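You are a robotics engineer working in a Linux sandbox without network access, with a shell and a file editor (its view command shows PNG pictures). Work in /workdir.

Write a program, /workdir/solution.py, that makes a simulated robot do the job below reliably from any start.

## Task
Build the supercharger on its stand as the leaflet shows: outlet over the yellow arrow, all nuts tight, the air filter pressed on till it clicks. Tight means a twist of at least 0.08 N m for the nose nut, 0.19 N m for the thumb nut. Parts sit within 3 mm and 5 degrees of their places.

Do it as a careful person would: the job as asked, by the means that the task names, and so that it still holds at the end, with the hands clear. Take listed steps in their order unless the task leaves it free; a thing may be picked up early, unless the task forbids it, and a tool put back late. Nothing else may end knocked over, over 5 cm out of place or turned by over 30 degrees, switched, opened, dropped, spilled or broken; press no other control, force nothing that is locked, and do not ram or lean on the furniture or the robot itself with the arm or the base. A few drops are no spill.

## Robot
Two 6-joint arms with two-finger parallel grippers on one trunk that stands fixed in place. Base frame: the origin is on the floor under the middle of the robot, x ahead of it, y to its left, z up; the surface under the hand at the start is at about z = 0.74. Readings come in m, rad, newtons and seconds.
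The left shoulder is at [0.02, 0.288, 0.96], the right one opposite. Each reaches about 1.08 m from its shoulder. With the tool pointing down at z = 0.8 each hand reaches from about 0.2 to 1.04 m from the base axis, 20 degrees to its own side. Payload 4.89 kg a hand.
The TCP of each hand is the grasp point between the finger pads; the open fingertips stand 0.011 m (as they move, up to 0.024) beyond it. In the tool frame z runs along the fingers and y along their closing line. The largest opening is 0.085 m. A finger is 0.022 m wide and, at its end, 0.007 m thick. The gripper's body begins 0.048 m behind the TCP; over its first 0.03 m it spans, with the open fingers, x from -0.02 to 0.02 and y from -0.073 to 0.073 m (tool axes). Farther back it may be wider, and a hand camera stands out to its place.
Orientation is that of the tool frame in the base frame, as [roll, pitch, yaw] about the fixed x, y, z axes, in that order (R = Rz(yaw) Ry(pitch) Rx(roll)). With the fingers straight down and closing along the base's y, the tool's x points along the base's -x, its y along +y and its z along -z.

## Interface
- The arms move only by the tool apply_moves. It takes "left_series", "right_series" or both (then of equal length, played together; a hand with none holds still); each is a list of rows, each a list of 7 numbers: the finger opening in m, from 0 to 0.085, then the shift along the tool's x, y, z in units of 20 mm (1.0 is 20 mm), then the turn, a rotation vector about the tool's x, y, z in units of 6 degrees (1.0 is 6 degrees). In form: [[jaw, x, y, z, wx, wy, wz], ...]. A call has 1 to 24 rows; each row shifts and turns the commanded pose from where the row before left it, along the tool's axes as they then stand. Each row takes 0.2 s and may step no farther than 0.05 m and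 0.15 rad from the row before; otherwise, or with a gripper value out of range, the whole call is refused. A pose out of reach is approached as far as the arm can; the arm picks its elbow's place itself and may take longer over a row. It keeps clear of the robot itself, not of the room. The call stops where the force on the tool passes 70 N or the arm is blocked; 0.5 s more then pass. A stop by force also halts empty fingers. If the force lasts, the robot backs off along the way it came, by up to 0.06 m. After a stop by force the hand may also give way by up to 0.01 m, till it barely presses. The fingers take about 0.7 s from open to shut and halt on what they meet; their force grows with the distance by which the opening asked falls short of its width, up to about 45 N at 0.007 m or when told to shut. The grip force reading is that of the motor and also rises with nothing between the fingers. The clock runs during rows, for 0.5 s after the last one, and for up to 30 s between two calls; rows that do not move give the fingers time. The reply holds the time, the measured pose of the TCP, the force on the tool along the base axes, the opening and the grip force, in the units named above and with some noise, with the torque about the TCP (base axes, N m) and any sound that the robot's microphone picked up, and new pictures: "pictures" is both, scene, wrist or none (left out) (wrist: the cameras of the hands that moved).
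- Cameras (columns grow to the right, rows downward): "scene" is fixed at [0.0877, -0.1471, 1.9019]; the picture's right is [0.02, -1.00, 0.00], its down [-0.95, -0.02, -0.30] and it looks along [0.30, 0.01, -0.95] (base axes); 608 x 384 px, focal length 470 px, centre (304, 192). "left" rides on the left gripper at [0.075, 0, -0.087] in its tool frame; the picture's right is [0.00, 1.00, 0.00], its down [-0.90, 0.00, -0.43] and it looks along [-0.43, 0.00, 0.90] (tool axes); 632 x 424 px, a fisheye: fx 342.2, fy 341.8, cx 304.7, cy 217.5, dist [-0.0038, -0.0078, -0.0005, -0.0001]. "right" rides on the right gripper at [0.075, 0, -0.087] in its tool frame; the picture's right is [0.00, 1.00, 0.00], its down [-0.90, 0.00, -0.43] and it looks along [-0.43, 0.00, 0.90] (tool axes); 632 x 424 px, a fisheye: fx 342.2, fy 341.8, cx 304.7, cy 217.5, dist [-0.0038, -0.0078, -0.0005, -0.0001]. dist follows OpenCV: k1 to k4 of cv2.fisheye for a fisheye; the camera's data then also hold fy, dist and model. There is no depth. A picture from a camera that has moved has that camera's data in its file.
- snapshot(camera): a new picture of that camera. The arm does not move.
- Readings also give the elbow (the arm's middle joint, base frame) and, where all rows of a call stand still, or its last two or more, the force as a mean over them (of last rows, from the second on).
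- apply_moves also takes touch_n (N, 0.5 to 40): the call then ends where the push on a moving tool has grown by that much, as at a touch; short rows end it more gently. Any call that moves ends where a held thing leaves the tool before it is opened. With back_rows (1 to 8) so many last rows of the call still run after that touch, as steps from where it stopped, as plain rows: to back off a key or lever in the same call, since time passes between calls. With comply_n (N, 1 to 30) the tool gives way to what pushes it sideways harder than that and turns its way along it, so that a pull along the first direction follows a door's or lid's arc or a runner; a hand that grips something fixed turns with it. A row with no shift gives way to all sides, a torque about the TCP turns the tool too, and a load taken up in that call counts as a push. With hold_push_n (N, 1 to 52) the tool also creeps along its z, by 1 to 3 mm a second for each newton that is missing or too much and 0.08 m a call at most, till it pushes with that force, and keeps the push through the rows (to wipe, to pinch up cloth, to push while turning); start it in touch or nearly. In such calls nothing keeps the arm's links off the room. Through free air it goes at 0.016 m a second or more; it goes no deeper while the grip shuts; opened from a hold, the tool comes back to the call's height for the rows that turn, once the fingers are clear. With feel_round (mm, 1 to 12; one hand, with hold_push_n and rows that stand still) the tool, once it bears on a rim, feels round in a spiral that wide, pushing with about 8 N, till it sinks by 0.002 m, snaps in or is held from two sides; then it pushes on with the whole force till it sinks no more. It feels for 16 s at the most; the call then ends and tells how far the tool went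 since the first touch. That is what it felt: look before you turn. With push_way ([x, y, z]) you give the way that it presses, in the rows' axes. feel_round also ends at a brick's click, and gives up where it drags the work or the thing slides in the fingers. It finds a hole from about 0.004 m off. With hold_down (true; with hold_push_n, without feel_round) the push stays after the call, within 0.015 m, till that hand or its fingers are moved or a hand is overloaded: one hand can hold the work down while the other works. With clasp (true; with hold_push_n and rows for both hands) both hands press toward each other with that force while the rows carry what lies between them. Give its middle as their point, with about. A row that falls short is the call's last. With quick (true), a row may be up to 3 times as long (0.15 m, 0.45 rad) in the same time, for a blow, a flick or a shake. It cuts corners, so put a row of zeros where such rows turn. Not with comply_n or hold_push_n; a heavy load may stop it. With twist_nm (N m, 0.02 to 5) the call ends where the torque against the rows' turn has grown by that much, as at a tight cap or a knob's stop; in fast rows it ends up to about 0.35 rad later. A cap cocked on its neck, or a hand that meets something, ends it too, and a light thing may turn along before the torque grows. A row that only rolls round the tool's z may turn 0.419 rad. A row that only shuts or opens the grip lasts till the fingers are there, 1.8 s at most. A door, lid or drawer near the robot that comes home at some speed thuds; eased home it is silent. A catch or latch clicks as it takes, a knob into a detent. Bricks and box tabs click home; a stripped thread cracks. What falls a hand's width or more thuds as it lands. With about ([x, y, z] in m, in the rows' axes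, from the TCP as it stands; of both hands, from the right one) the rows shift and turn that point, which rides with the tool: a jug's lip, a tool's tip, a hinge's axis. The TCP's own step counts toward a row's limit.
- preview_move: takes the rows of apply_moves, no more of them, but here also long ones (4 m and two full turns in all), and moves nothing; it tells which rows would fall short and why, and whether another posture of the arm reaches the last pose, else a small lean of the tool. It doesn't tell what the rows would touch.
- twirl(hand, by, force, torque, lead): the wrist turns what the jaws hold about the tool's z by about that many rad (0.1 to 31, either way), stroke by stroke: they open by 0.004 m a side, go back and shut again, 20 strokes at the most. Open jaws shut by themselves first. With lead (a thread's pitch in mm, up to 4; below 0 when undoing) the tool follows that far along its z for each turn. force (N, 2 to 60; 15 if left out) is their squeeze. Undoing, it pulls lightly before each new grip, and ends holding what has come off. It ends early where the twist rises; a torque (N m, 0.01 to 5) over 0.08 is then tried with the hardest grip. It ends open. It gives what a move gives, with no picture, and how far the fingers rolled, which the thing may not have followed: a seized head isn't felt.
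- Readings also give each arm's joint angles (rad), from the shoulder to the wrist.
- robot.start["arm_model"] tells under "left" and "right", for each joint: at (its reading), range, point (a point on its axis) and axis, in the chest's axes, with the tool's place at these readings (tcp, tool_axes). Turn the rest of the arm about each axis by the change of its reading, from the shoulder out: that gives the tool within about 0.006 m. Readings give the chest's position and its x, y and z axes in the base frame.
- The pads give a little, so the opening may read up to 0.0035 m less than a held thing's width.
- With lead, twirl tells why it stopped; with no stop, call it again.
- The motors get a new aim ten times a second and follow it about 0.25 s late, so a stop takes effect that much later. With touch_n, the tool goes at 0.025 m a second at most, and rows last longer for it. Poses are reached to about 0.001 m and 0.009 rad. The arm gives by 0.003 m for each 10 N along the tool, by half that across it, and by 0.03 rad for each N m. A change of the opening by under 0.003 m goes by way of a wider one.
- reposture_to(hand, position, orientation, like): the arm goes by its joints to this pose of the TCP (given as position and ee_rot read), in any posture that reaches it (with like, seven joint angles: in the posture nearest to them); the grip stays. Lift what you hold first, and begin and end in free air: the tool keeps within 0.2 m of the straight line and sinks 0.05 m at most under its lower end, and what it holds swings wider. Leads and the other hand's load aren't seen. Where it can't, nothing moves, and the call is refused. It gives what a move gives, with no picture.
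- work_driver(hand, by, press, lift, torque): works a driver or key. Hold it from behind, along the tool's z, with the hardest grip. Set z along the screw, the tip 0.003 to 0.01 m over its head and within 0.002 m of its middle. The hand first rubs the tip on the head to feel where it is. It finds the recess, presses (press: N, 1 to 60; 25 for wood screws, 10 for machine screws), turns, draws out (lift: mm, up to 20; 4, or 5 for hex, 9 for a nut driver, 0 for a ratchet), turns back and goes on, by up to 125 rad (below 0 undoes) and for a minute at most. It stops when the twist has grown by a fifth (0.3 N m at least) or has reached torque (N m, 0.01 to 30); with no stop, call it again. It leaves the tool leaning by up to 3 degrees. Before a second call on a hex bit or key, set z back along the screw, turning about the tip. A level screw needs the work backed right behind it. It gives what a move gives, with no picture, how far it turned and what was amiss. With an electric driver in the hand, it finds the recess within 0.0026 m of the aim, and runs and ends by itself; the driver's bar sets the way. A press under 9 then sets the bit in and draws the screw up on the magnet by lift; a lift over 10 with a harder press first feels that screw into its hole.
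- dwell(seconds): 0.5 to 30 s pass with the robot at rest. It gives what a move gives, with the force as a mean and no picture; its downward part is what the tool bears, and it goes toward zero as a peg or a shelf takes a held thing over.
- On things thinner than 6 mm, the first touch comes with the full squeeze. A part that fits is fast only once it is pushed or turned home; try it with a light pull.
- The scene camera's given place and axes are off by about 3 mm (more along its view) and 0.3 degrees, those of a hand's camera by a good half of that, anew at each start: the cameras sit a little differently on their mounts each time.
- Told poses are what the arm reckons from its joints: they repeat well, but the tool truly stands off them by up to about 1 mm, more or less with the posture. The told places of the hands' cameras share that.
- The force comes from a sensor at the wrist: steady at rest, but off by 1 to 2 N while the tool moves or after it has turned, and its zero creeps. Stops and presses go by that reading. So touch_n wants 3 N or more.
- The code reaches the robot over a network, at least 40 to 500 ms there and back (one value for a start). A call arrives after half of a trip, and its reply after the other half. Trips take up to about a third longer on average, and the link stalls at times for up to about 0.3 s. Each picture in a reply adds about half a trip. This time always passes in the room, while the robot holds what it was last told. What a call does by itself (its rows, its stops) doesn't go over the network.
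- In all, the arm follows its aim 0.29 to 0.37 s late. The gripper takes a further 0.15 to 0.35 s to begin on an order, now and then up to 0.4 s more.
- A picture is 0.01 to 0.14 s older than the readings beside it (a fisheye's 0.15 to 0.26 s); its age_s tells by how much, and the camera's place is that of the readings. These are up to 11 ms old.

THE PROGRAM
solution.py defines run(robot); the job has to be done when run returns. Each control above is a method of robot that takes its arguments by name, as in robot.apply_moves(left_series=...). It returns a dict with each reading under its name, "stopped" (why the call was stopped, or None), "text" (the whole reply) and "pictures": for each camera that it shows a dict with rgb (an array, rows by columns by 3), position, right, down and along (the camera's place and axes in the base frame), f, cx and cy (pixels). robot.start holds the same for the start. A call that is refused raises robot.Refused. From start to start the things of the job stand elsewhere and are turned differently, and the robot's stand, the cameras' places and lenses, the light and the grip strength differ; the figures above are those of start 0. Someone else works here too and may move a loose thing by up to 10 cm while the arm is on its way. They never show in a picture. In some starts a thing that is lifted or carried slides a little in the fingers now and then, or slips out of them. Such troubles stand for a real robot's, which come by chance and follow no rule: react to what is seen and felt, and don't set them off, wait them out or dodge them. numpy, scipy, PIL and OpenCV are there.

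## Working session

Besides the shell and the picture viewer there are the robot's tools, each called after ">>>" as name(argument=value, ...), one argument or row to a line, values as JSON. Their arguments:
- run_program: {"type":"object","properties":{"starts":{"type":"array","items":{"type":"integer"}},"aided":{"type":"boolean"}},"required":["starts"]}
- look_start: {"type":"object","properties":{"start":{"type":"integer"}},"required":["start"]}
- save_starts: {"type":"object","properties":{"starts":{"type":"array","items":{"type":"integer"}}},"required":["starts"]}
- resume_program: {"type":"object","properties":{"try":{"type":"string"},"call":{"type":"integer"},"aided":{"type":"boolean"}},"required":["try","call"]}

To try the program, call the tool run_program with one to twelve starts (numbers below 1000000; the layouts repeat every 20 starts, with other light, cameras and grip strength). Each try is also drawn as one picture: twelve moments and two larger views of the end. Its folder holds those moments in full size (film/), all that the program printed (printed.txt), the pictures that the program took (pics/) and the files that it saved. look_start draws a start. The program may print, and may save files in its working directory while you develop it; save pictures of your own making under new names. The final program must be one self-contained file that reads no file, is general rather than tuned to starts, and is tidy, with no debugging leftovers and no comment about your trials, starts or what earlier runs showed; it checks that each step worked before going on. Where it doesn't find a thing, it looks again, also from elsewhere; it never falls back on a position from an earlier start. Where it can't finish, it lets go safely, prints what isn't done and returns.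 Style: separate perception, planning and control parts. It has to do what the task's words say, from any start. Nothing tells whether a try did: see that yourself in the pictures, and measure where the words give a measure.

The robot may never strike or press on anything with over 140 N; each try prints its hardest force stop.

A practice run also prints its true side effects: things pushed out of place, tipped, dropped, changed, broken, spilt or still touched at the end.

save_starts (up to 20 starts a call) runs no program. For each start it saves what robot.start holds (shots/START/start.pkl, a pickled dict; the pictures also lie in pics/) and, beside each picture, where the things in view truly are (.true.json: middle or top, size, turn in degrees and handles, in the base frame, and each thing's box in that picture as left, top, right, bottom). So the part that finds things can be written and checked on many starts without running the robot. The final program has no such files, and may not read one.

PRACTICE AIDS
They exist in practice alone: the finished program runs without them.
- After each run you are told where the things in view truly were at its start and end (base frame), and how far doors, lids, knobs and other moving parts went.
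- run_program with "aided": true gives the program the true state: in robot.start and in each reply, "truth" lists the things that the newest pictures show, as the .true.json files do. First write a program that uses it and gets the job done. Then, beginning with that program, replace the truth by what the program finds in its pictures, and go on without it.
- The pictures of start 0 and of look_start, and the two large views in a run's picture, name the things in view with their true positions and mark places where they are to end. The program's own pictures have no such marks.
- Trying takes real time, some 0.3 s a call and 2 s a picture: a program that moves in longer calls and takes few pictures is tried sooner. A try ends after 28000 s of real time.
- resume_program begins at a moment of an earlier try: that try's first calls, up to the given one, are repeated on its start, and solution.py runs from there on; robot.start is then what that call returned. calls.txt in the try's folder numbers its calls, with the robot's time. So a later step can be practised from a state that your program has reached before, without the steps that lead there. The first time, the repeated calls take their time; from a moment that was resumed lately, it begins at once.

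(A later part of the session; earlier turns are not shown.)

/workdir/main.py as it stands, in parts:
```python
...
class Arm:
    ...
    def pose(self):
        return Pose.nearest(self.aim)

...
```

```bash
cd /workdir; for s in 4 7 12 18; do echo "=== $s"; grep -E '^##|leant' runs/027_start$s/trace.txt | sed 's/thumb nut/tn/; s/ merit / m/' | cut -c1-200; done
```

```text
=== 4
## DROP tn h 91 tilt 21 from [ 544.9 -200.1  748.5] call 57
## has tn [ 552.4 -222.5  748.5] axis z 1 m0.82 true [ 428. -305.  748.] tilt 0 call 67
## RESULT tn ok [ 428. -305.  748.] tilt 0 call 67
## DROP spacer h 81 tilt 29 from [651.2 323.9 767.5] call 89
## has spacer [689.6 314.9 747. ] axis z 0 m0.89 true [689. 314. 746.] tilt 90 call 99
## RESULT spacer FAILED  call 149
## DROP nose nut h 95 tilt 28 from [ 480.5 -311.9  750. ] call 169
## has nose nut [ 584.5 -305.3  750. ] axis z 1 m0.87 true [ 584. -305.  750.] tilt 0 call 179
## RESULT nose nut ok [ 584. -305.  750.] tilt 0 call 179
## DROP tn h 77 tilt 35 from [ 404.7 -436.3  748.5] call 196
## has tn [ 451.4 -317.6  748.5] axis z -1 m0.85 true [ 428. -305.  748.] tilt 0 call 206
## has tn [561.6 180.6 752.5] axis z 0 m0.77 true [ 428. -305.  748.] tilt 0 call 237
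## has tn [560.1 179.8 752.5] axis z 0 m0.91 true [ 428. -305.  748.] tilt 0 call 269
## has tn [559.8 179.5 748.5] axis z 1 m0.83 true [ 428. -305.  748.] tilt 0 call 301
## RESULT tn ok [ 428. -305.  748.] tilt 0 call 301
## DROP shaft collar h 99 tilt 22 from [844.  174.5 745. ] call 323
## has shaft collar [927.7 244.7 745. ] axis z 1 m0.85 true [927. 244. 745.] tilt 0 call 335
## RESULT shaft collar ok [927. 244. 745.] tilt 0 call 335
## DROP spacer h 83 tilt 22 from [785.6 234.6 767.5] call 355
## has spacer [ 711.8 -241.5  747. ] axis z 0 m0.85 true [ 711. -242.  746.] tilt 90 call 386
## has spacer [814.2 285.3 747. ] axis z 0 m0.97 true [814. 285. 746.] tilt 90 call 416
## has spacer [ 740.8 -141.1  747. ] axis z 0 m0.89 true [ 740. -141.  746.] tilt 90 call 448
## has spacer [ 740.5 -140.3  747. ] axis z 0 m0.96 true [ 740. -141.  746.] tilt 90 call 477
## has spacer [730.7 -87.1 747. ] axis z 0 m0.88 true [731. -88. 746.] tilt 90 call 496
## has spacer [ 740.4 -141.   747. ] axis z 0 m0.93 true [ 740. -141.  746.] tilt 90 call 526
## RESULT spacer FAILED  call 546
## DROP tn h 108 tilt 28 from [560.4 180.2 748.5] call 565
## has tn [617.3 105.2 748.5] axis z 1 m0.85 true [ 428. -305.  748.] tilt 0 call 577
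## RESULT tn ok [ 428. -305.  748.] tilt 0 call 577
## PERCH z 6.2 6.2 off 0 released [-0.7 -1.2  7. ] tilt 0 | shut [-0.7 -0.2  6. ] open [-0.7 -0.2 -0. ] 0
## PERCH z 4.2 4.2 off 4 released [-0.7 -0.2 -0. ] tilt 0
## PERCH z 4.2 4.2 off 7 released [-0.7 -0.2 -0. ] tilt 0
## PERCH z 3.9 3.9 off 0 released [-0.7 -0.2 -0. ] tilt 0
## PERCH z 4.1 4.1 off 4 released [-0.7 -0.2 -0. ] tilt 0
## PERCH z 4.0 4.0 off 7 released [-0.7 -0.2 -0. ] tilt 0
## PERCH z 4.2 4.2 off 0 released [-0.7 -0.2 -0. ] tilt 0
## PERCH z 4.1 4.1 off 4 released [-0.7 -0.2 -0. ] tilt 0
## PERCH z 3.6 3.6 off 7 released [-0.7 -0.2 -0. ] tilt 0
=== 7
## DROP tn h 141 tilt 30 from [ 382.9 -166.4  748.5] call 57
## not found tn [544. -93. 763.] tilt 90
## has tn [544.6 -93.2 762.5] axis z 0 m0.55 true [ 491. -413.  748.] tilt 0 call 110
## has tn [ 540.4 -262.2  752.5] axis z 0 m0.80 true [ 491. -413.  748.] tilt 0 call 137
## has tn [ 541.9 -260.3  748.5] axis z 1 m0.86 true [ 491. -413.  748.] tilt 0 call 165
## RESULT tn ok [ 491. -413.  748.] tilt 0 call 165
## DROP spacer h 76 tilt 30 from [721.7 -43.6 767.5] call 182
## has spacer [748.7 -93.1 747. ] axis z 0 m0.79 true [748. -92. 746.] tilt 90 call 192
## has spacer [748.9 -93.2 747. ] axis z 0 m0.85 true [748. -92. 746.] tilt 90 call 208
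## has spacer [733.1 -91.5 747. ] axis z 0 m0.79 true [733. -90. 746.] tilt 90 call 239
## has spacer [ 741.5 -300.8  767.5] axis z 1 m0.91 true [ 741. -300.  767.] tilt 180 call 265
## RESULT spacer ok [ 741. -300.  767.] tilt 180 call 265
## DROP nose nut h 136 tilt 27 from [ 725.4 -183.3  750. ] call 283
## has nose nut [ 756.7 -177.2  750. ] axis z 1 m0.85 true [ 756. -176.  750.] tilt 0 call 293
## RESULT nose nut ok [ 756. -176.  750.] tilt 0 call 293
## DROP tn h 96 tilt 32 from [ 491.2 -413.7  748.5] call 311
## has tn [ 547.9 -436.9  748.5] axis z -1 m0.82 true [ 547. -436.  748.] tilt 180 call 321
## has tn [522.8 183.4 752.5] axis z 0 m0.45 true [524. 185. 753.] tilt 90 call 351
## has tn [502.7 176.5 752.5] axis z 0 m0.71 true [502. 177. 753.] tilt 90 call 382
## has tn [500.6 179.  748.5] axis z 1 m0.88 true [500. 180. 748.] tilt 0 call 409
## RESULT tn ok [500. 180. 748.] tilt 0 call 409
## DROP shaft collar h 122 tilt 24 from [725.7 132.  745. ] call 427
## has shaft collar [764.8  27.5 748.5] axis z 0 m0.63 true [765.  28. 749.] tilt 90 call 438
## has shaft collar [ 741.  -121.4  748.5] axis z 0 m0.67 true [ 741. -120.  749.] tilt 90 call 465
## has shaft collar [ 739.  -118.4  748.5] axis z 0 m0.77 true [ 738. -117.  749.] tilt 90 call 494
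## has shaft collar [ 739.1 -124.7  748.5] axis z 0 m0.71 true [ 739. -124.  749.] tilt 90 call 523
## has shaft collar [ 738.9 -124.8  748.5] axis z 0 m0.63 true [ 738. -124.  749.] tilt 90 call 550
## has shaft collar [ 738.6 -126.2  748.5] axis z 0 m0.68 true [ 738. -125.  749.] tilt 90 call 577
## RESULT shaft collar FAILED  call 600
## DROP spacer h 131 tilt 29 from [766.6 346.5 767.5] call 622
## has spacer [787.8 366.7 747. ] axis z 0 m0.87 true [788. 367. 746.] tilt 90 call 632
## has spacer [ 520.8 -200.4  767.5] axis z 1 m0.94 true [ 521. -200.  767.] tilt 180 call 659
## RESULT spacer ok [ 521. -200.  767.] tilt 180 call 659
## DROP tn h 104 tilt 22 from [ 541.9 -260.4  748.5] call 681
## has tn [ 496.6 -226.   748.5] axis z -1 m0.79 true [500. 180. 748.] tilt 0 call 691
## has tn [ 582.2 -263.9  752.5] axis z -0 m0.72 true [500. 180. 748.] tilt 0 call 721
## has tn [ 579.4 -262.1  752.5] axis z -0 m0.79 true [500. 180. 748.] tilt 0 call 748
## has tn [ 579.8 -261.1  752.5] axis z -0 m0.75 true [500. 180. 748.] tilt 0 call 774
## has tn [ 579.4 -261.3  752.5] axis z -0 m0.86 true [500. 180. 748.] tilt 0 call 800
## has tn [ 579.9 -261.3  752.5] axis z -0 m0.79 true [500. 180. 748.] tilt 0 call 825
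## RESULT tn FAILED  call 848
## PERCH z 6.5 6.8 off 0 released [-0.1  0.7 -0. ] tilt 0
## PERCH z 3.8 3.8 off 4 released [-0.1  0.7 -0. ] tilt 0
## PERCH z 4.2 4.2 off 7 released [-0.1  0.7 -0. ] tilt 0
## PERCH z 3.4 3.4 off 0 released [-0.1  0.7 -0. ] tilt 0
## PERCH z 3.9 3.9 off 4 released [-0.1  0.7 -0. ] tilt 0
## PERCH z 3.7 3.7 off 7 released [-0.1  0.7 -0. ] tilt 0
## PERCH z 4.1 4.1 off 0 released [-0.1  0.7 -0. ] tilt 0
## PERCH z 3.9 3.9 off 4 released [-0.1  0.7 -0. ] tilt 0
## PERCH z 3.4 3.4 off 7 released [-0.1  0.7 -0. ] tilt 0
=== 12
## DROP tn h 128 tilt 30 from [ 524.9 -304.3  748.5] call 57
## has tn [ 564.9 -307.8  748.5] axis z -1 m0.83 true [ 566. -307.  748.] tilt 180 call 67
## has tn [629.  338.4 752.5] axis z -0 m0.67 true [629. 339. 753.] tilt 90 call 97
## has tn [630.2 339.2 748.5] axis z 1 m0.88 true [631. 340. 748.] tilt 0 call 126
## RESULT tn ok [631. 340. 748.] tilt 0 call 126
## DROP spacer h 141 tilt 28 from [584.3 262.2 767.5] call 144
## has spacer [572.7 306.9 747. ] axis z 0 m0.93 true [573. 308. 746.] tilt 90 call 154
## has spacer [ 769.8 -201.7  767.5] axis z 1 m0.94 true [ 770. -200.  767.] tilt 0 call 182
## RESULT spacer ok [ 770. -200.  767.] tilt 0 call 182
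## DROP nose nut h 96 tilt 23 from [641.3 204.9 750. ] call 202
## has nose nut [670.3 178.6 749. ] axis z 0 m0.89 true [671. 180. 749.] tilt 90 call 212
## has nose nut [569.3 298.7 750. ] axis z 1 m0.86 true [570. 300. 750.] tilt 0 call 240
## RESULT nose nut ok [570. 300. 750.] tilt 0 call 240
## DROP tn h 120 tilt 24 from [630.6 339.2 748.5] call 260
## has tn [663.9 471.8 748.5] axis z -1 m0.78 true [664. 473. 748.] tilt 180 call 270
## has tn [647.5 339.3 748.5] axis z 1 m0.89 true [648. 340. 748.] tilt 0 call 300
## RESULT tn ok [648. 340. 748.] tilt 0 call 300
## DROP shaft collar h 58 tilt 31 from [490.9 106.9 745. ] call 317
## has shaft collar [529.   98.3 745. ] axis z 1 m0.76 true [530.  99. 745.] tilt 0 call 327
## RESULT shaft collar ok [530.  99. 745.] tilt 0 call 327
## DROP spacer h 105 tilt 30 from [501.7 256.6 767.5] call 346
## has spacer [544.6 250.5 747. ] axis z 0 m0.94 true [545. 251. 746.] tilt 90 call 356
## has spacer [543.7 250.5 747. ] axis z 0 m0.95 true [544. 252. 746.] tilt 90 call 390
## has spacer [ 690.  -141.4  767.5] axis z 1 m0.90 true [ 691. -141.  767.] tilt 180 call 420
## RESULT spacer ok [ 691. -141.  767.] tilt 180 call 420
## DROP tn h 98 tilt 22 from [647.7 339.3 748.5] call 442
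## has tn [674.  326.3 752.5] axis z 0 m0.77 true [675. 328. 753.] tilt 90 call 452
## has tn [630.6 338.6 752.5] axis z 0 m0.71 true [631. 339. 753.] tilt 90 call 479
## has tn [629.9 337.5 748.5] axis z 1 m0.86 true [630. 339. 748.] tilt 0 call 507
## RESULT tn ok [630. 339. 748.] tilt 0 call 507
## PERCH z 6.4 6.4 off 0 released [0.7 1.3 0. ] tilt 0
## PERCH z 4.3 4.3 off 4 released [0.7 1.3 0. ] tilt 0
## PERCH z 4.0 4.0 off 7 released [0.7 1.3 0. ] tilt 0
## PERCH z 3.8 3.8 off 0 released [0.7 1.3 0. ] tilt 0
## PERCH z 2.8 2.8 off 4 released [0.7 1.3 0. ] tilt 0
## PERCH z 4.3 4.3 off 7 released [0.7 1.3 0. ] tilt 0
## PERCH z 4.0 4.0 off 0 released [0.7 1.3 0. ] tilt 0
## PERCH z 3.9 3.9 off 4 released [0.7 1.3 0. ] tilt 0
## PERCH z 3.8 3.8 off 7 released [0.7 1.3 0. ] tilt 0
=== 18
## DROP tn h 98 tilt 23 from [474.9 -52.6 748.5] call 57
## has tn [531.8 -51.8 748.5] axis z -1 m0.82 true [ 385. -199.  748.] tilt 0 call 67
## has tn [ 589.7 -107.6  752.5] axis z -0 m0.75 true [ 385. -199.  748.] tilt 0 call 93
## has tn [599.4 -97.5 748.5] axis z 1 m0.85 true [ 385. -199.  748.] tilt 0 call 121
## RESULT tn ok [ 385. -199.  748.] tilt 0 call 121
## PICK FAILED spacer it slipped in the fingers
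## DROP nose nut h 119 tilt 26 from [681.5 -99.8 750. ] call 170
## has nose nut [775.2 -81.4 750. ] axis z 1 m0.80 true [775. -82. 750.] tilt 0 call 180
## RESULT nose nut ok [775. -82. 750.] tilt 0 call 180
## PICK FAILED tn it slipped in the fingers
## DROP shaft collar h 54 tilt 32 from [703.2 391.9 745. ] call 230
## has shaft collar [796.6 409.9 745. ] axis z 1 m0.86 true [796. 410. 745.] tilt 0 call 241
## RESULT shaft collar ok [796. 410. 745.] tilt 0 call 241
## PICK FAILED spacer there is no way to take it to its place
## DROP tn h 141 tilt 35 from [599.4 -96.7 748.5] call 264
## has tn [725.5 -57.6 748.5] axis z -1 m0.82 true [ 385. -199.  748.] tilt 0 call 274
## has tn [633.5 -89.2 752.5] axis z 0 m0.69 true [ 385. -199.  748.] tilt 0 call 304
## has tn [629.1 -90.1 748.5] axis z 1 m0.83 true [ 385. -199.  748.] tilt 0 call 334
## RESULT tn ok [ 385. -199.  748.] tilt 0 call 334
## PERCH z 6.7 6.9 off 0 released [-0.2  0.  -0. ] tilt 0
## PERCH z 3.5 3.5 off 4 released [-0.2  0.  -0. ] tilt 0
## PERCH z 3.8 3.8 off 7 released [-0.2  0.  -0. ] tilt 0
## PERCH z 4.3 4.3 off 0 released [-0.2  0.  -0. ] tilt 0
## PERCH z 3.9 3.9 off 4 released [-0.2  0.  -0. ] tilt 0
## PERCH z 4.1 4.1 off 7 released [-0.2  0.  -0. ] tilt 0
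## PERCH z 4.4 4.4 off 0 released [-0.2  0.  -0. ] tilt 0
## PERCH z 4.5 4.5 off 4 released [-0.2  0.  -0. ] tilt 0
## PERCH z 3.8 3.8 off 7 released [-0.2  0.  -0. ] tilt 0
```

```bash
cd /workdir; cat > dev/seg.sh <<'E'
#!/bin/bash
# seg.sh run from to [pattern]
awk -v a=$2 -v b=$3 '{if($1~/^[0-9]+$/)n=$1} n>=a&&n<=b' runs/$1/trace.txt | grep -E "${4:-.}" | sed -E 's/stopped=stopped in row//; s/the force on the tool changed.*/TOUCH/; s/T\[[^]]*\] //; s/ t[0-9]+ / /; s/the commanded pose.*//; s/ +/ /g' | cut -c1-${W:-170}
E
chmod +x dev/seg.sh; dev/seg.sh 027_start4 100 137 | grep -v ' check '; echo; dev/seg.sh 027_start12 374 383| grep -v ' check '
```

```text
100 can_reach<choose<approach
 plan spacer left yaw -51 tilt 39 > yaw 69 tilt -51
101 move<travel<look_at l n2 p[666.2 276.8 929.7] F[-0.3 -0.6 -3.8] o85.3
102 move<go<travel l n7 p[698. 305.4 929.3] F[-0.1 0.9 2.9] o85.3
103 look<look_at<approach
104 can_reach<choose<approach
 plan spacer left yaw -51 tilt 39 > yaw 69 tilt -51
105 move<travel<pick l n3 p[658.2 352.3 929.7] F[-1.3 1.7 4. ] o25.5
106 move<go<travel l n3 p[658.3 352.4 794.8] F[-1.5 1.5 3.9] o25.5
107 look<pick<transfer
108 move<go<settle l n1 p[657.7 353.3 794.9] F[-1.5 1.4 4.2] o25.5
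109 move<go<settle l n1 p[658.8 353.6 795.1] F[-1.4 1.7 4.3] o25.5
110 move<feel<pick l n8 p[672.8 336.9 767.9] F[0.1 0. 0.2] o25.5
111 move<go<settle l n1 p[672.7 337. 768. ] F[0.1 0. 0. ] o25.5
112 move<go<settle l n1 p[672.8 336.9 768. ] F[ 0. 0.1 -0.1] o25.5
113 set_jaws<shut_on<pick l n1 p[672.8 337. 768. ] F[ 0.1 -0.2 0. ] o12.7
114 look<pick<transfer
 seen_grip spacer at [-29.1 -0.6 50.8] d [-0.1 -0. -0.1] rot -0.1 sup 0.60 true-seen [-1. -0.6 0.9] tilt 90
115 move<carry<fit l n3 p[672.4 337.1 798.1] F[ 0.1 0. -0.7] o12.7
116 move<travel<carry l n2 p[672.2 337. 885. ] F[ 0.1 -0.3 -0.6] o12.7
117 move<travel<carry l n19 p[ 726.4 -200.3 885. ] F[ 3. -1.3 -8.5] o12.7
118 move<go<travel l n2 p[ 726.5 -200. 814.5] F[ 3.6 -1.5 -8.1] o12.7
119 look<check_grip<carry
 seen_grip spacer at [-16. -0.8 57.6] d [13.1 -0.1 6.8] rot 16.7 sup 0.89 true-seen [-6.5 0.5 0.8] tilt 177
120 move<go<settle l n3 p[ 726.6 -201.6 802.2] F[ 2.5 -1.7 -8.1] o12.7
121 move<go<settle l n1 p[ 726.7 -201.7 801.3] F[ 2.3 -1.8 -7.7] o12.7
122 move<feel<fit l n3 p[ 726.8 -201.8 801.3] F[ 0.1 -0.4 0.7] o12.7 3 (left hand): TOUCH
123 set_jaws<let_go<transfer l n1 p[ 726.7 -201.7 801.3] F[ 0.5 0.3 -0.3] o26.0
124 move<let_go<transfer l n2 p[ 732.8 -185.3 825.6] F[ 0.1 0. -0.6] o26.0
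125 move<travel<look_at l n2 p[ 732.8 -185.7 887.9] F[ 0.1 0. -0.3] o85.3
126 move<go<travel l n9 p[ 726.4 -184. 887.2] F[-0.2 -0.1 0.6] o85.3 left hand out of reach, approached as far as the arm can=row 2 (row 2: joint 3 at its end (1 is at th
127 move<go<travel l n7 p[ 725. -183.2 886.9] F[ 0. -0.1 1.1] o85.3 left hand out of reach, approached as far as the arm can=row 1 (row 1: joint 3 at its end (1 is at the
 PRINT spacer: the left hand did not get through
128 set_jaws<let_go<recover l n1 p[ 725.1 -183.2 887.1] F[ 0. -0.1 0.9] o85.3
129 move<let_go<recover l n2 p[ 726.1 -179.6 893.1] F[-0.1 0.4 0.9] o85.3 left hand out of reach, approached as far as the arm can=row 1 (row 1: joint 3 at its end (1 is 
130 move<travel<look_at l n10 p[ 725.7 -178.7 892.9] F[-0.2 -0.1 0.8] o85.3 left hand out of reach, approached as far as the arm can=row 1 (row 1: joint 3 at its end (1 i
131 move<go<travel l n20 p[ 724.4 -178.5 893.2] F[-0.3 0. 1.2] o85.3 left hand out of reach, approached as far as the arm can=row 1 (row 1: joint 3 at its end (1 is at th
132 move<go<travel l n20 p[ 723.9 -177.5 892.3] F[0.1 0. 1.3] o85.3 left hand out of reach, approached as far as the arm can=row 1 (row 1: joint 3 at its end (1 is at the
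 PRINT spacer: the left hand did not get through
133 set_jaws<let_go<recover l n1 p[ 723.8 -177.5 892.2] F[ 0.2 -0.1 1.2] o85.3
134 move<let_go<recover l n2 p[ 724.2 -173.5 898.2] F[-0.3 -0.2 1.5] o85.3 left hand out of reach, approached as far as the arm can=row 1 (row 1: joint 3 at its end (1 is
135 move<travel<look_at l n8 p[ 723.1 -172.8 898.6] F[-0.1 0.2 1.2] o85.3 left hand out of reach, approached as far as the arm can=row 1 (row 1: joint 3 at its end (1 is 
136 move<go<travel l n17 p[ 721.9 -172.3 898.4] F[ 0.2 -0.1 1.4] o85.3 left hand out of reach, approached as far as the arm can=row 1 (row 1: joint 3 at its end (1 is at 
137 move<go<travel l n17 p[ 720.7 -171.8 897.5] F[0.1 0.1 1.1] o85.3 left hand out of reach, approached as far as the arm can=row 1 (row 1: joint 3 at its end (1 is at th
 PRINT spacer: the left hand did not get through

374 look<check_grip<carry
 seen_grip spacer at [-12.8 -0.2 48.4] d [ 9.4 -0.9 4.5] rot 16.8 sup 0.89 true-seen [-10.5 -0.4 6.8] tilt 180
375 move<go<settle l n3 p[ 674.1 -145.6 799.5] F[ 1.1 -2.1 10.9] o12.8
376 move<go<settle l n1 p[ 672.8 -146.1 799.1] F[ 0.7 -2.2 22.2] o12.8
377 move<feel<put_back l n5 p[ 672.2 -145. 808.1] F[-0.2 0. 0.2] o12.8
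378 look<check_grip<put_back
 seen_grip spacer at [-12.6 -0.1 58.4] d [0.2 0.1 9.9] rot 5.7 sup 1.00 true-seen [-5.7 -0.8 0. ] tilt 170
379 move<travel<put_back l n4 p[ 672.7 -145.8 955.5] F[-0.9 -0.1 -1. ] o12.8
380 move<travel<put_back l n22 p[517.4 258.1 957.3] F[1.7 4. 0.8] o12.8
381 move<go<travel l n3 p[517.2 258.6 815.6] F[1.4 3.3 0.9] o12.8
382 move<feel<put_back l n14 p[516.7 259. 776.2] F[ 0.9 -0.2 4. ] o12.8 13 (left hand): TOUCH
 PRINT spacer: the left hand did not get through
383 set_jaws<let_go<recover l n1 p[516.7 259. 776.4] F[ 0.7 1.3 -1. ] o26.0
```

```bash
cd /workdir; P='^##|PRINT|plan |seen_grip|feel<fit|set_jaws<let_go'; dev/seg.sh 027_start4 386 500 "$P" | uniq;  echo; dev/seg.sh 027_start7 438 525 "$P" | uniq; echo; dev/seg.sh 027_start7 721 775 "$P" | uniq
```

```text
## has spacer [ 711.8 -241.5 747. ] axis z 0 merit 0.85 true [ 711. -242. 746.] tilt 90 call 386
 plan spacer right yaw 70 tilt -39 > yaw 40 tilt 51
 seen_grip spacer at [29. 0.2 51.4] d [ 0.1 -0. -0.1] rot 0.0 sup 0.87 true-seen [-0.5 -0.3 -0.2] tilt 90
 seen_grip spacer at [28.5 0.1 50.7] d [-0.5 -0.1 -0.8] rot -0.0 sup 0.92 true-seen [ 1.6 0.2 -0.1] tilt 0
409 move<feel<fit r n3 p[ 703. -234.4 795.1] F[-0.1 0.1 2.6] o12.7
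410 set_jaws<let_go<transfer r n1 p[ 703.1 -234.4 794.1] F[-0.2 0.1 0.5] o26.5
## has spacer [814.2 285.3 747. ] axis z 0 merit 0.97 true [814. 285. 746.] tilt 90 call 416
 plan spacer left yaw 20 tilt 0 > yaw -160 tilt 0
 seen_grip spacer at [43.9 -0.7 18.7] d [ 0.1 -0. -0.4] rot -0.1 sup 1.00 true-seen [ 0.3 -0.4 0.4] tilt 90
 seen_grip spacer at [44. -0.7 18.3] d [ 0.1 -0. -0.3] rot -0.0 sup 1.00 true-seen [-1.1 0.9 1.6] tilt 90
441 move<feel<fit l n3 p[ 725.6 -145.7 766.1] F[ 0.3 -0.2 0.5] o13.2 3 (left hand): TOUCH
442 set_jaws<let_go<transfer l n1 p[ 725.6 -145.6 766.1] F[0.1 0.2 0.2] o25.3
## has spacer [ 740.8 -141.1 747. ] axis z 0 merit 0.89 true [ 740. -141. 746.] tilt 90 call 448
 plan spacer right yaw 19 tilt 0 > yaw -11 tilt -0
 seen_grip spacer at [-11. 0.4 18.2] d [ 0.2 0. -1.3] rot -0.2 sup 1.00 true-seen [-0.4 -0. 1.2] tilt 90
 seen_grip spacer at [-10.9 0.3 17.9] d [ 0.1 -0.1 -0.3] rot 0.0 sup 1.00 true-seen [-0.6 -0.1 1.2] tilt 90
470 move<feel<fit r n3 p[ 756.3 -143.4 766.6] F[0.4 0.2 0.8] o13.2 3 (right hand): TOUCH
471 set_jaws<let_go<transfer r n1 p[ 756.3 -143.4 766.6] F[0.3 0. 0.5] o26.5
## has spacer [ 740.5 -140.3 747. ] axis z 0 merit 0.96 true [ 740. -141. 746.] tilt 90 call 477
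 plan spacer right yaw -11 tilt 0 > yaw 19 tilt -0
 PRINT spacer: the fingers did not get hold of it
490 set_jaws<let_go<recover r n1 p[ 755.4 -130.4 765.7] F[0. 0.1 0.7] o26.0
## has spacer [730.7 -87.1 747. ] axis z 0 merit 0.88 true [731. -88. 746.] tilt 90 call 496
 plan spacer right yaw 165 tilt 0 > yaw 165 tilt -0

## has shaft collar [764.8 27.5 748.5] axis z 0 merit 0.63 true [765. 28. 749.] tilt 90 call 438
 plan shaft collar left yaw 37 tilt 0 > yaw 67 tilt 0
 seen_grip shaft collar at [-6.9 -5. 23.7] d [ 0. 0. -0.1] rot -0.0 sup 0.40 true-seen [ 0.4 -0.7 -0.4] tilt 91
 seen_grip shaft collar at [-6.9 -5. 23.6] d [-0. 0. -0.1] rot 0.0 sup 0.40 true-seen [ 0.3 -0.3 -0.3] tilt 91
458 move<feel<fit l n4 p[ 737.8 -127.2 772. ] F[0.2 0.9 2.7] o10.0
459 set_jaws<let_go<transfer l n1 p[ 737.6 -127. 770.4] F[-0.2 0.6 0.7] o22.5
## has shaft collar [ 741. -121.4 748.5] axis z 0 merit 0.67 true [ 741. -120. 749.] tilt 90 call 465
 plan shaft collar right yaw -23 tilt 0 > yaw 7 tilt 0
 seen_grip shaft collar at [-4.4 -0.5 17.6] d [-0.1 0. 0. ] rot 0.1 sup 0.81 true-seen [ 1.6 0.3 -0.5] tilt 90
 seen_grip shaft collar at [-4.4 -0.5 17.8] d [0. 0. 0.2] rot 0.2 sup 0.90 true-seen [ 1.6 0.6 -0.7] tilt 90
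487 move<feel<fit r n3 p[ 740.8 -120.6 765.7] F[-0.3 -0.1 3.2] o16.8
488 set_jaws<let_go<transfer r n1 p[ 741. -120.5 764.8] F[ 0.4 0.1 -0.5] o28.8
## has shaft collar [ 739. -118.4 748.5] axis z 0 merit 0.77 true [ 738. -117. 749.] tilt 90 call 494
 plan shaft collar right yaw 7 tilt 0 > yaw 127 tilt -0
 seen_grip shaft collar at [ 5.1 -0.8 17.2] d [-0.1 0. 0.1] rot 0.0 sup 0.76 true-seen [ 1.4 1.1 -0.6] tilt 90
 seen_grip shaft collar at [ 5.1 -0.7 17.3] d [-0. 0. 0.2] rot 0.0 sup 0.95 true-seen [ 0.2 -0.6 -0.9] tilt 90
516 move<feel<fit r n4 p[ 740.1 -121.7 765.5] F[-0.8 0.1 2.5] o16.8
517 set_jaws<let_go<transfer r n1 p[ 740. -121.4 764.2] F[-0.6 0.8 -0.1] o28.5
## has shaft collar [ 739.1 -124.7 748.5] axis z 0 merit 0.71 true [ 739. -124. 749.] tilt 90 call 523
 plan shaft collar right yaw 132 tilt 0 > yaw 132 tilt -0

## has thumb nut [ 582.2 -263.9 752.5] axis z -0 merit 0.72 true [500. 180. 748.] tilt 0 call 721
 plan thumb nut right yaw -150 tilt 0 > yaw -0 tilt -0
 seen_grip thumb nut at [-8.9 -0.3 14.4] d [-0. 0. 0.1] rot 0.3 sup 0.93 true-seen [ 143.8 -429.7 3.9] tilt 0
 seen_grip thumb nut at [-8.9 -0.3 14.5] d [0. 0. 0.1] rot 0.3 sup 0.93 true-seen [ 89.6 439.2 23.9] tilt 0
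741 move<feel<fit r n4 p[ 580. -260.5 766.9] F[-1.1 -1.1 2.8] o24.5
742 set_jaws<let_go<transfer r n1 p[ 580. -260.5 765.9] F[ 0.2 -0.1 0.2] o37.2
## has thumb nut [ 579.4 -262.1 752.5] axis z -0 merit 0.79 true [500. 180. 748.] tilt 0 call 748
 plan thumb nut right yaw -1 tilt 0 > yaw -1 tilt -0
 seen_grip thumb nut at [-9.2 -0.7 14.6] d [ 0. -0. 0.] rot 0.2 sup 0.93 true-seen [ 91.6 440.7 4.1] tilt 0
 seen_grip thumb nut at [-9.2 -0.7 14.9] d [-0. -0. 0.3] rot 0.4 sup 0.96 true-seen [ 87.2 440. 23.7] tilt 0
767 move<feel<fit r n3 p[ 579.7 -260. 767.1] F[ 0.2 -0.1 2. ] o24.0
768 set_jaws<let_go<transfer r n1 p[ 579.9 -260.3 766. ] F[0.9 0.5 0.6] o37.2
## has thumb nut [ 579.8 -261.1 752.5] axis z -0 merit 0.75 true [500. 180. 748.] tilt 0 call 774
 plan thumb nut right yaw -2 tilt 0 > yaw -2 tilt 0
```

```bash
cd /workdir; ls; wc -l src/*; ls runs | tail -30
```

```text
__pycache__
dev
main.py
mk.sh
pics
runs
shots
solution.py
src
start0
tmp
  306 src/00_head.py
  137 src/10_kit.py
  266 src/20_see.py
  262 src/30_bench.py
  395 src/40_plan.py
  195 src/50_control.py
  438 src/60_job.py
 1999 total
022_start15
022_start16
022_start18
022_start19
022_start3
022_start6
022_start7
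023_start11
023_start3
024_start11
025_start1
025_start13
025_start17
025_start19
025_start23
025_start31
025_start35
025_start36
025_start4
025_start5
025_start8
025_start9
026_start1
026_start4
026_start5
026_start8
027_start12
027_start18
027_start4
027_start7
```

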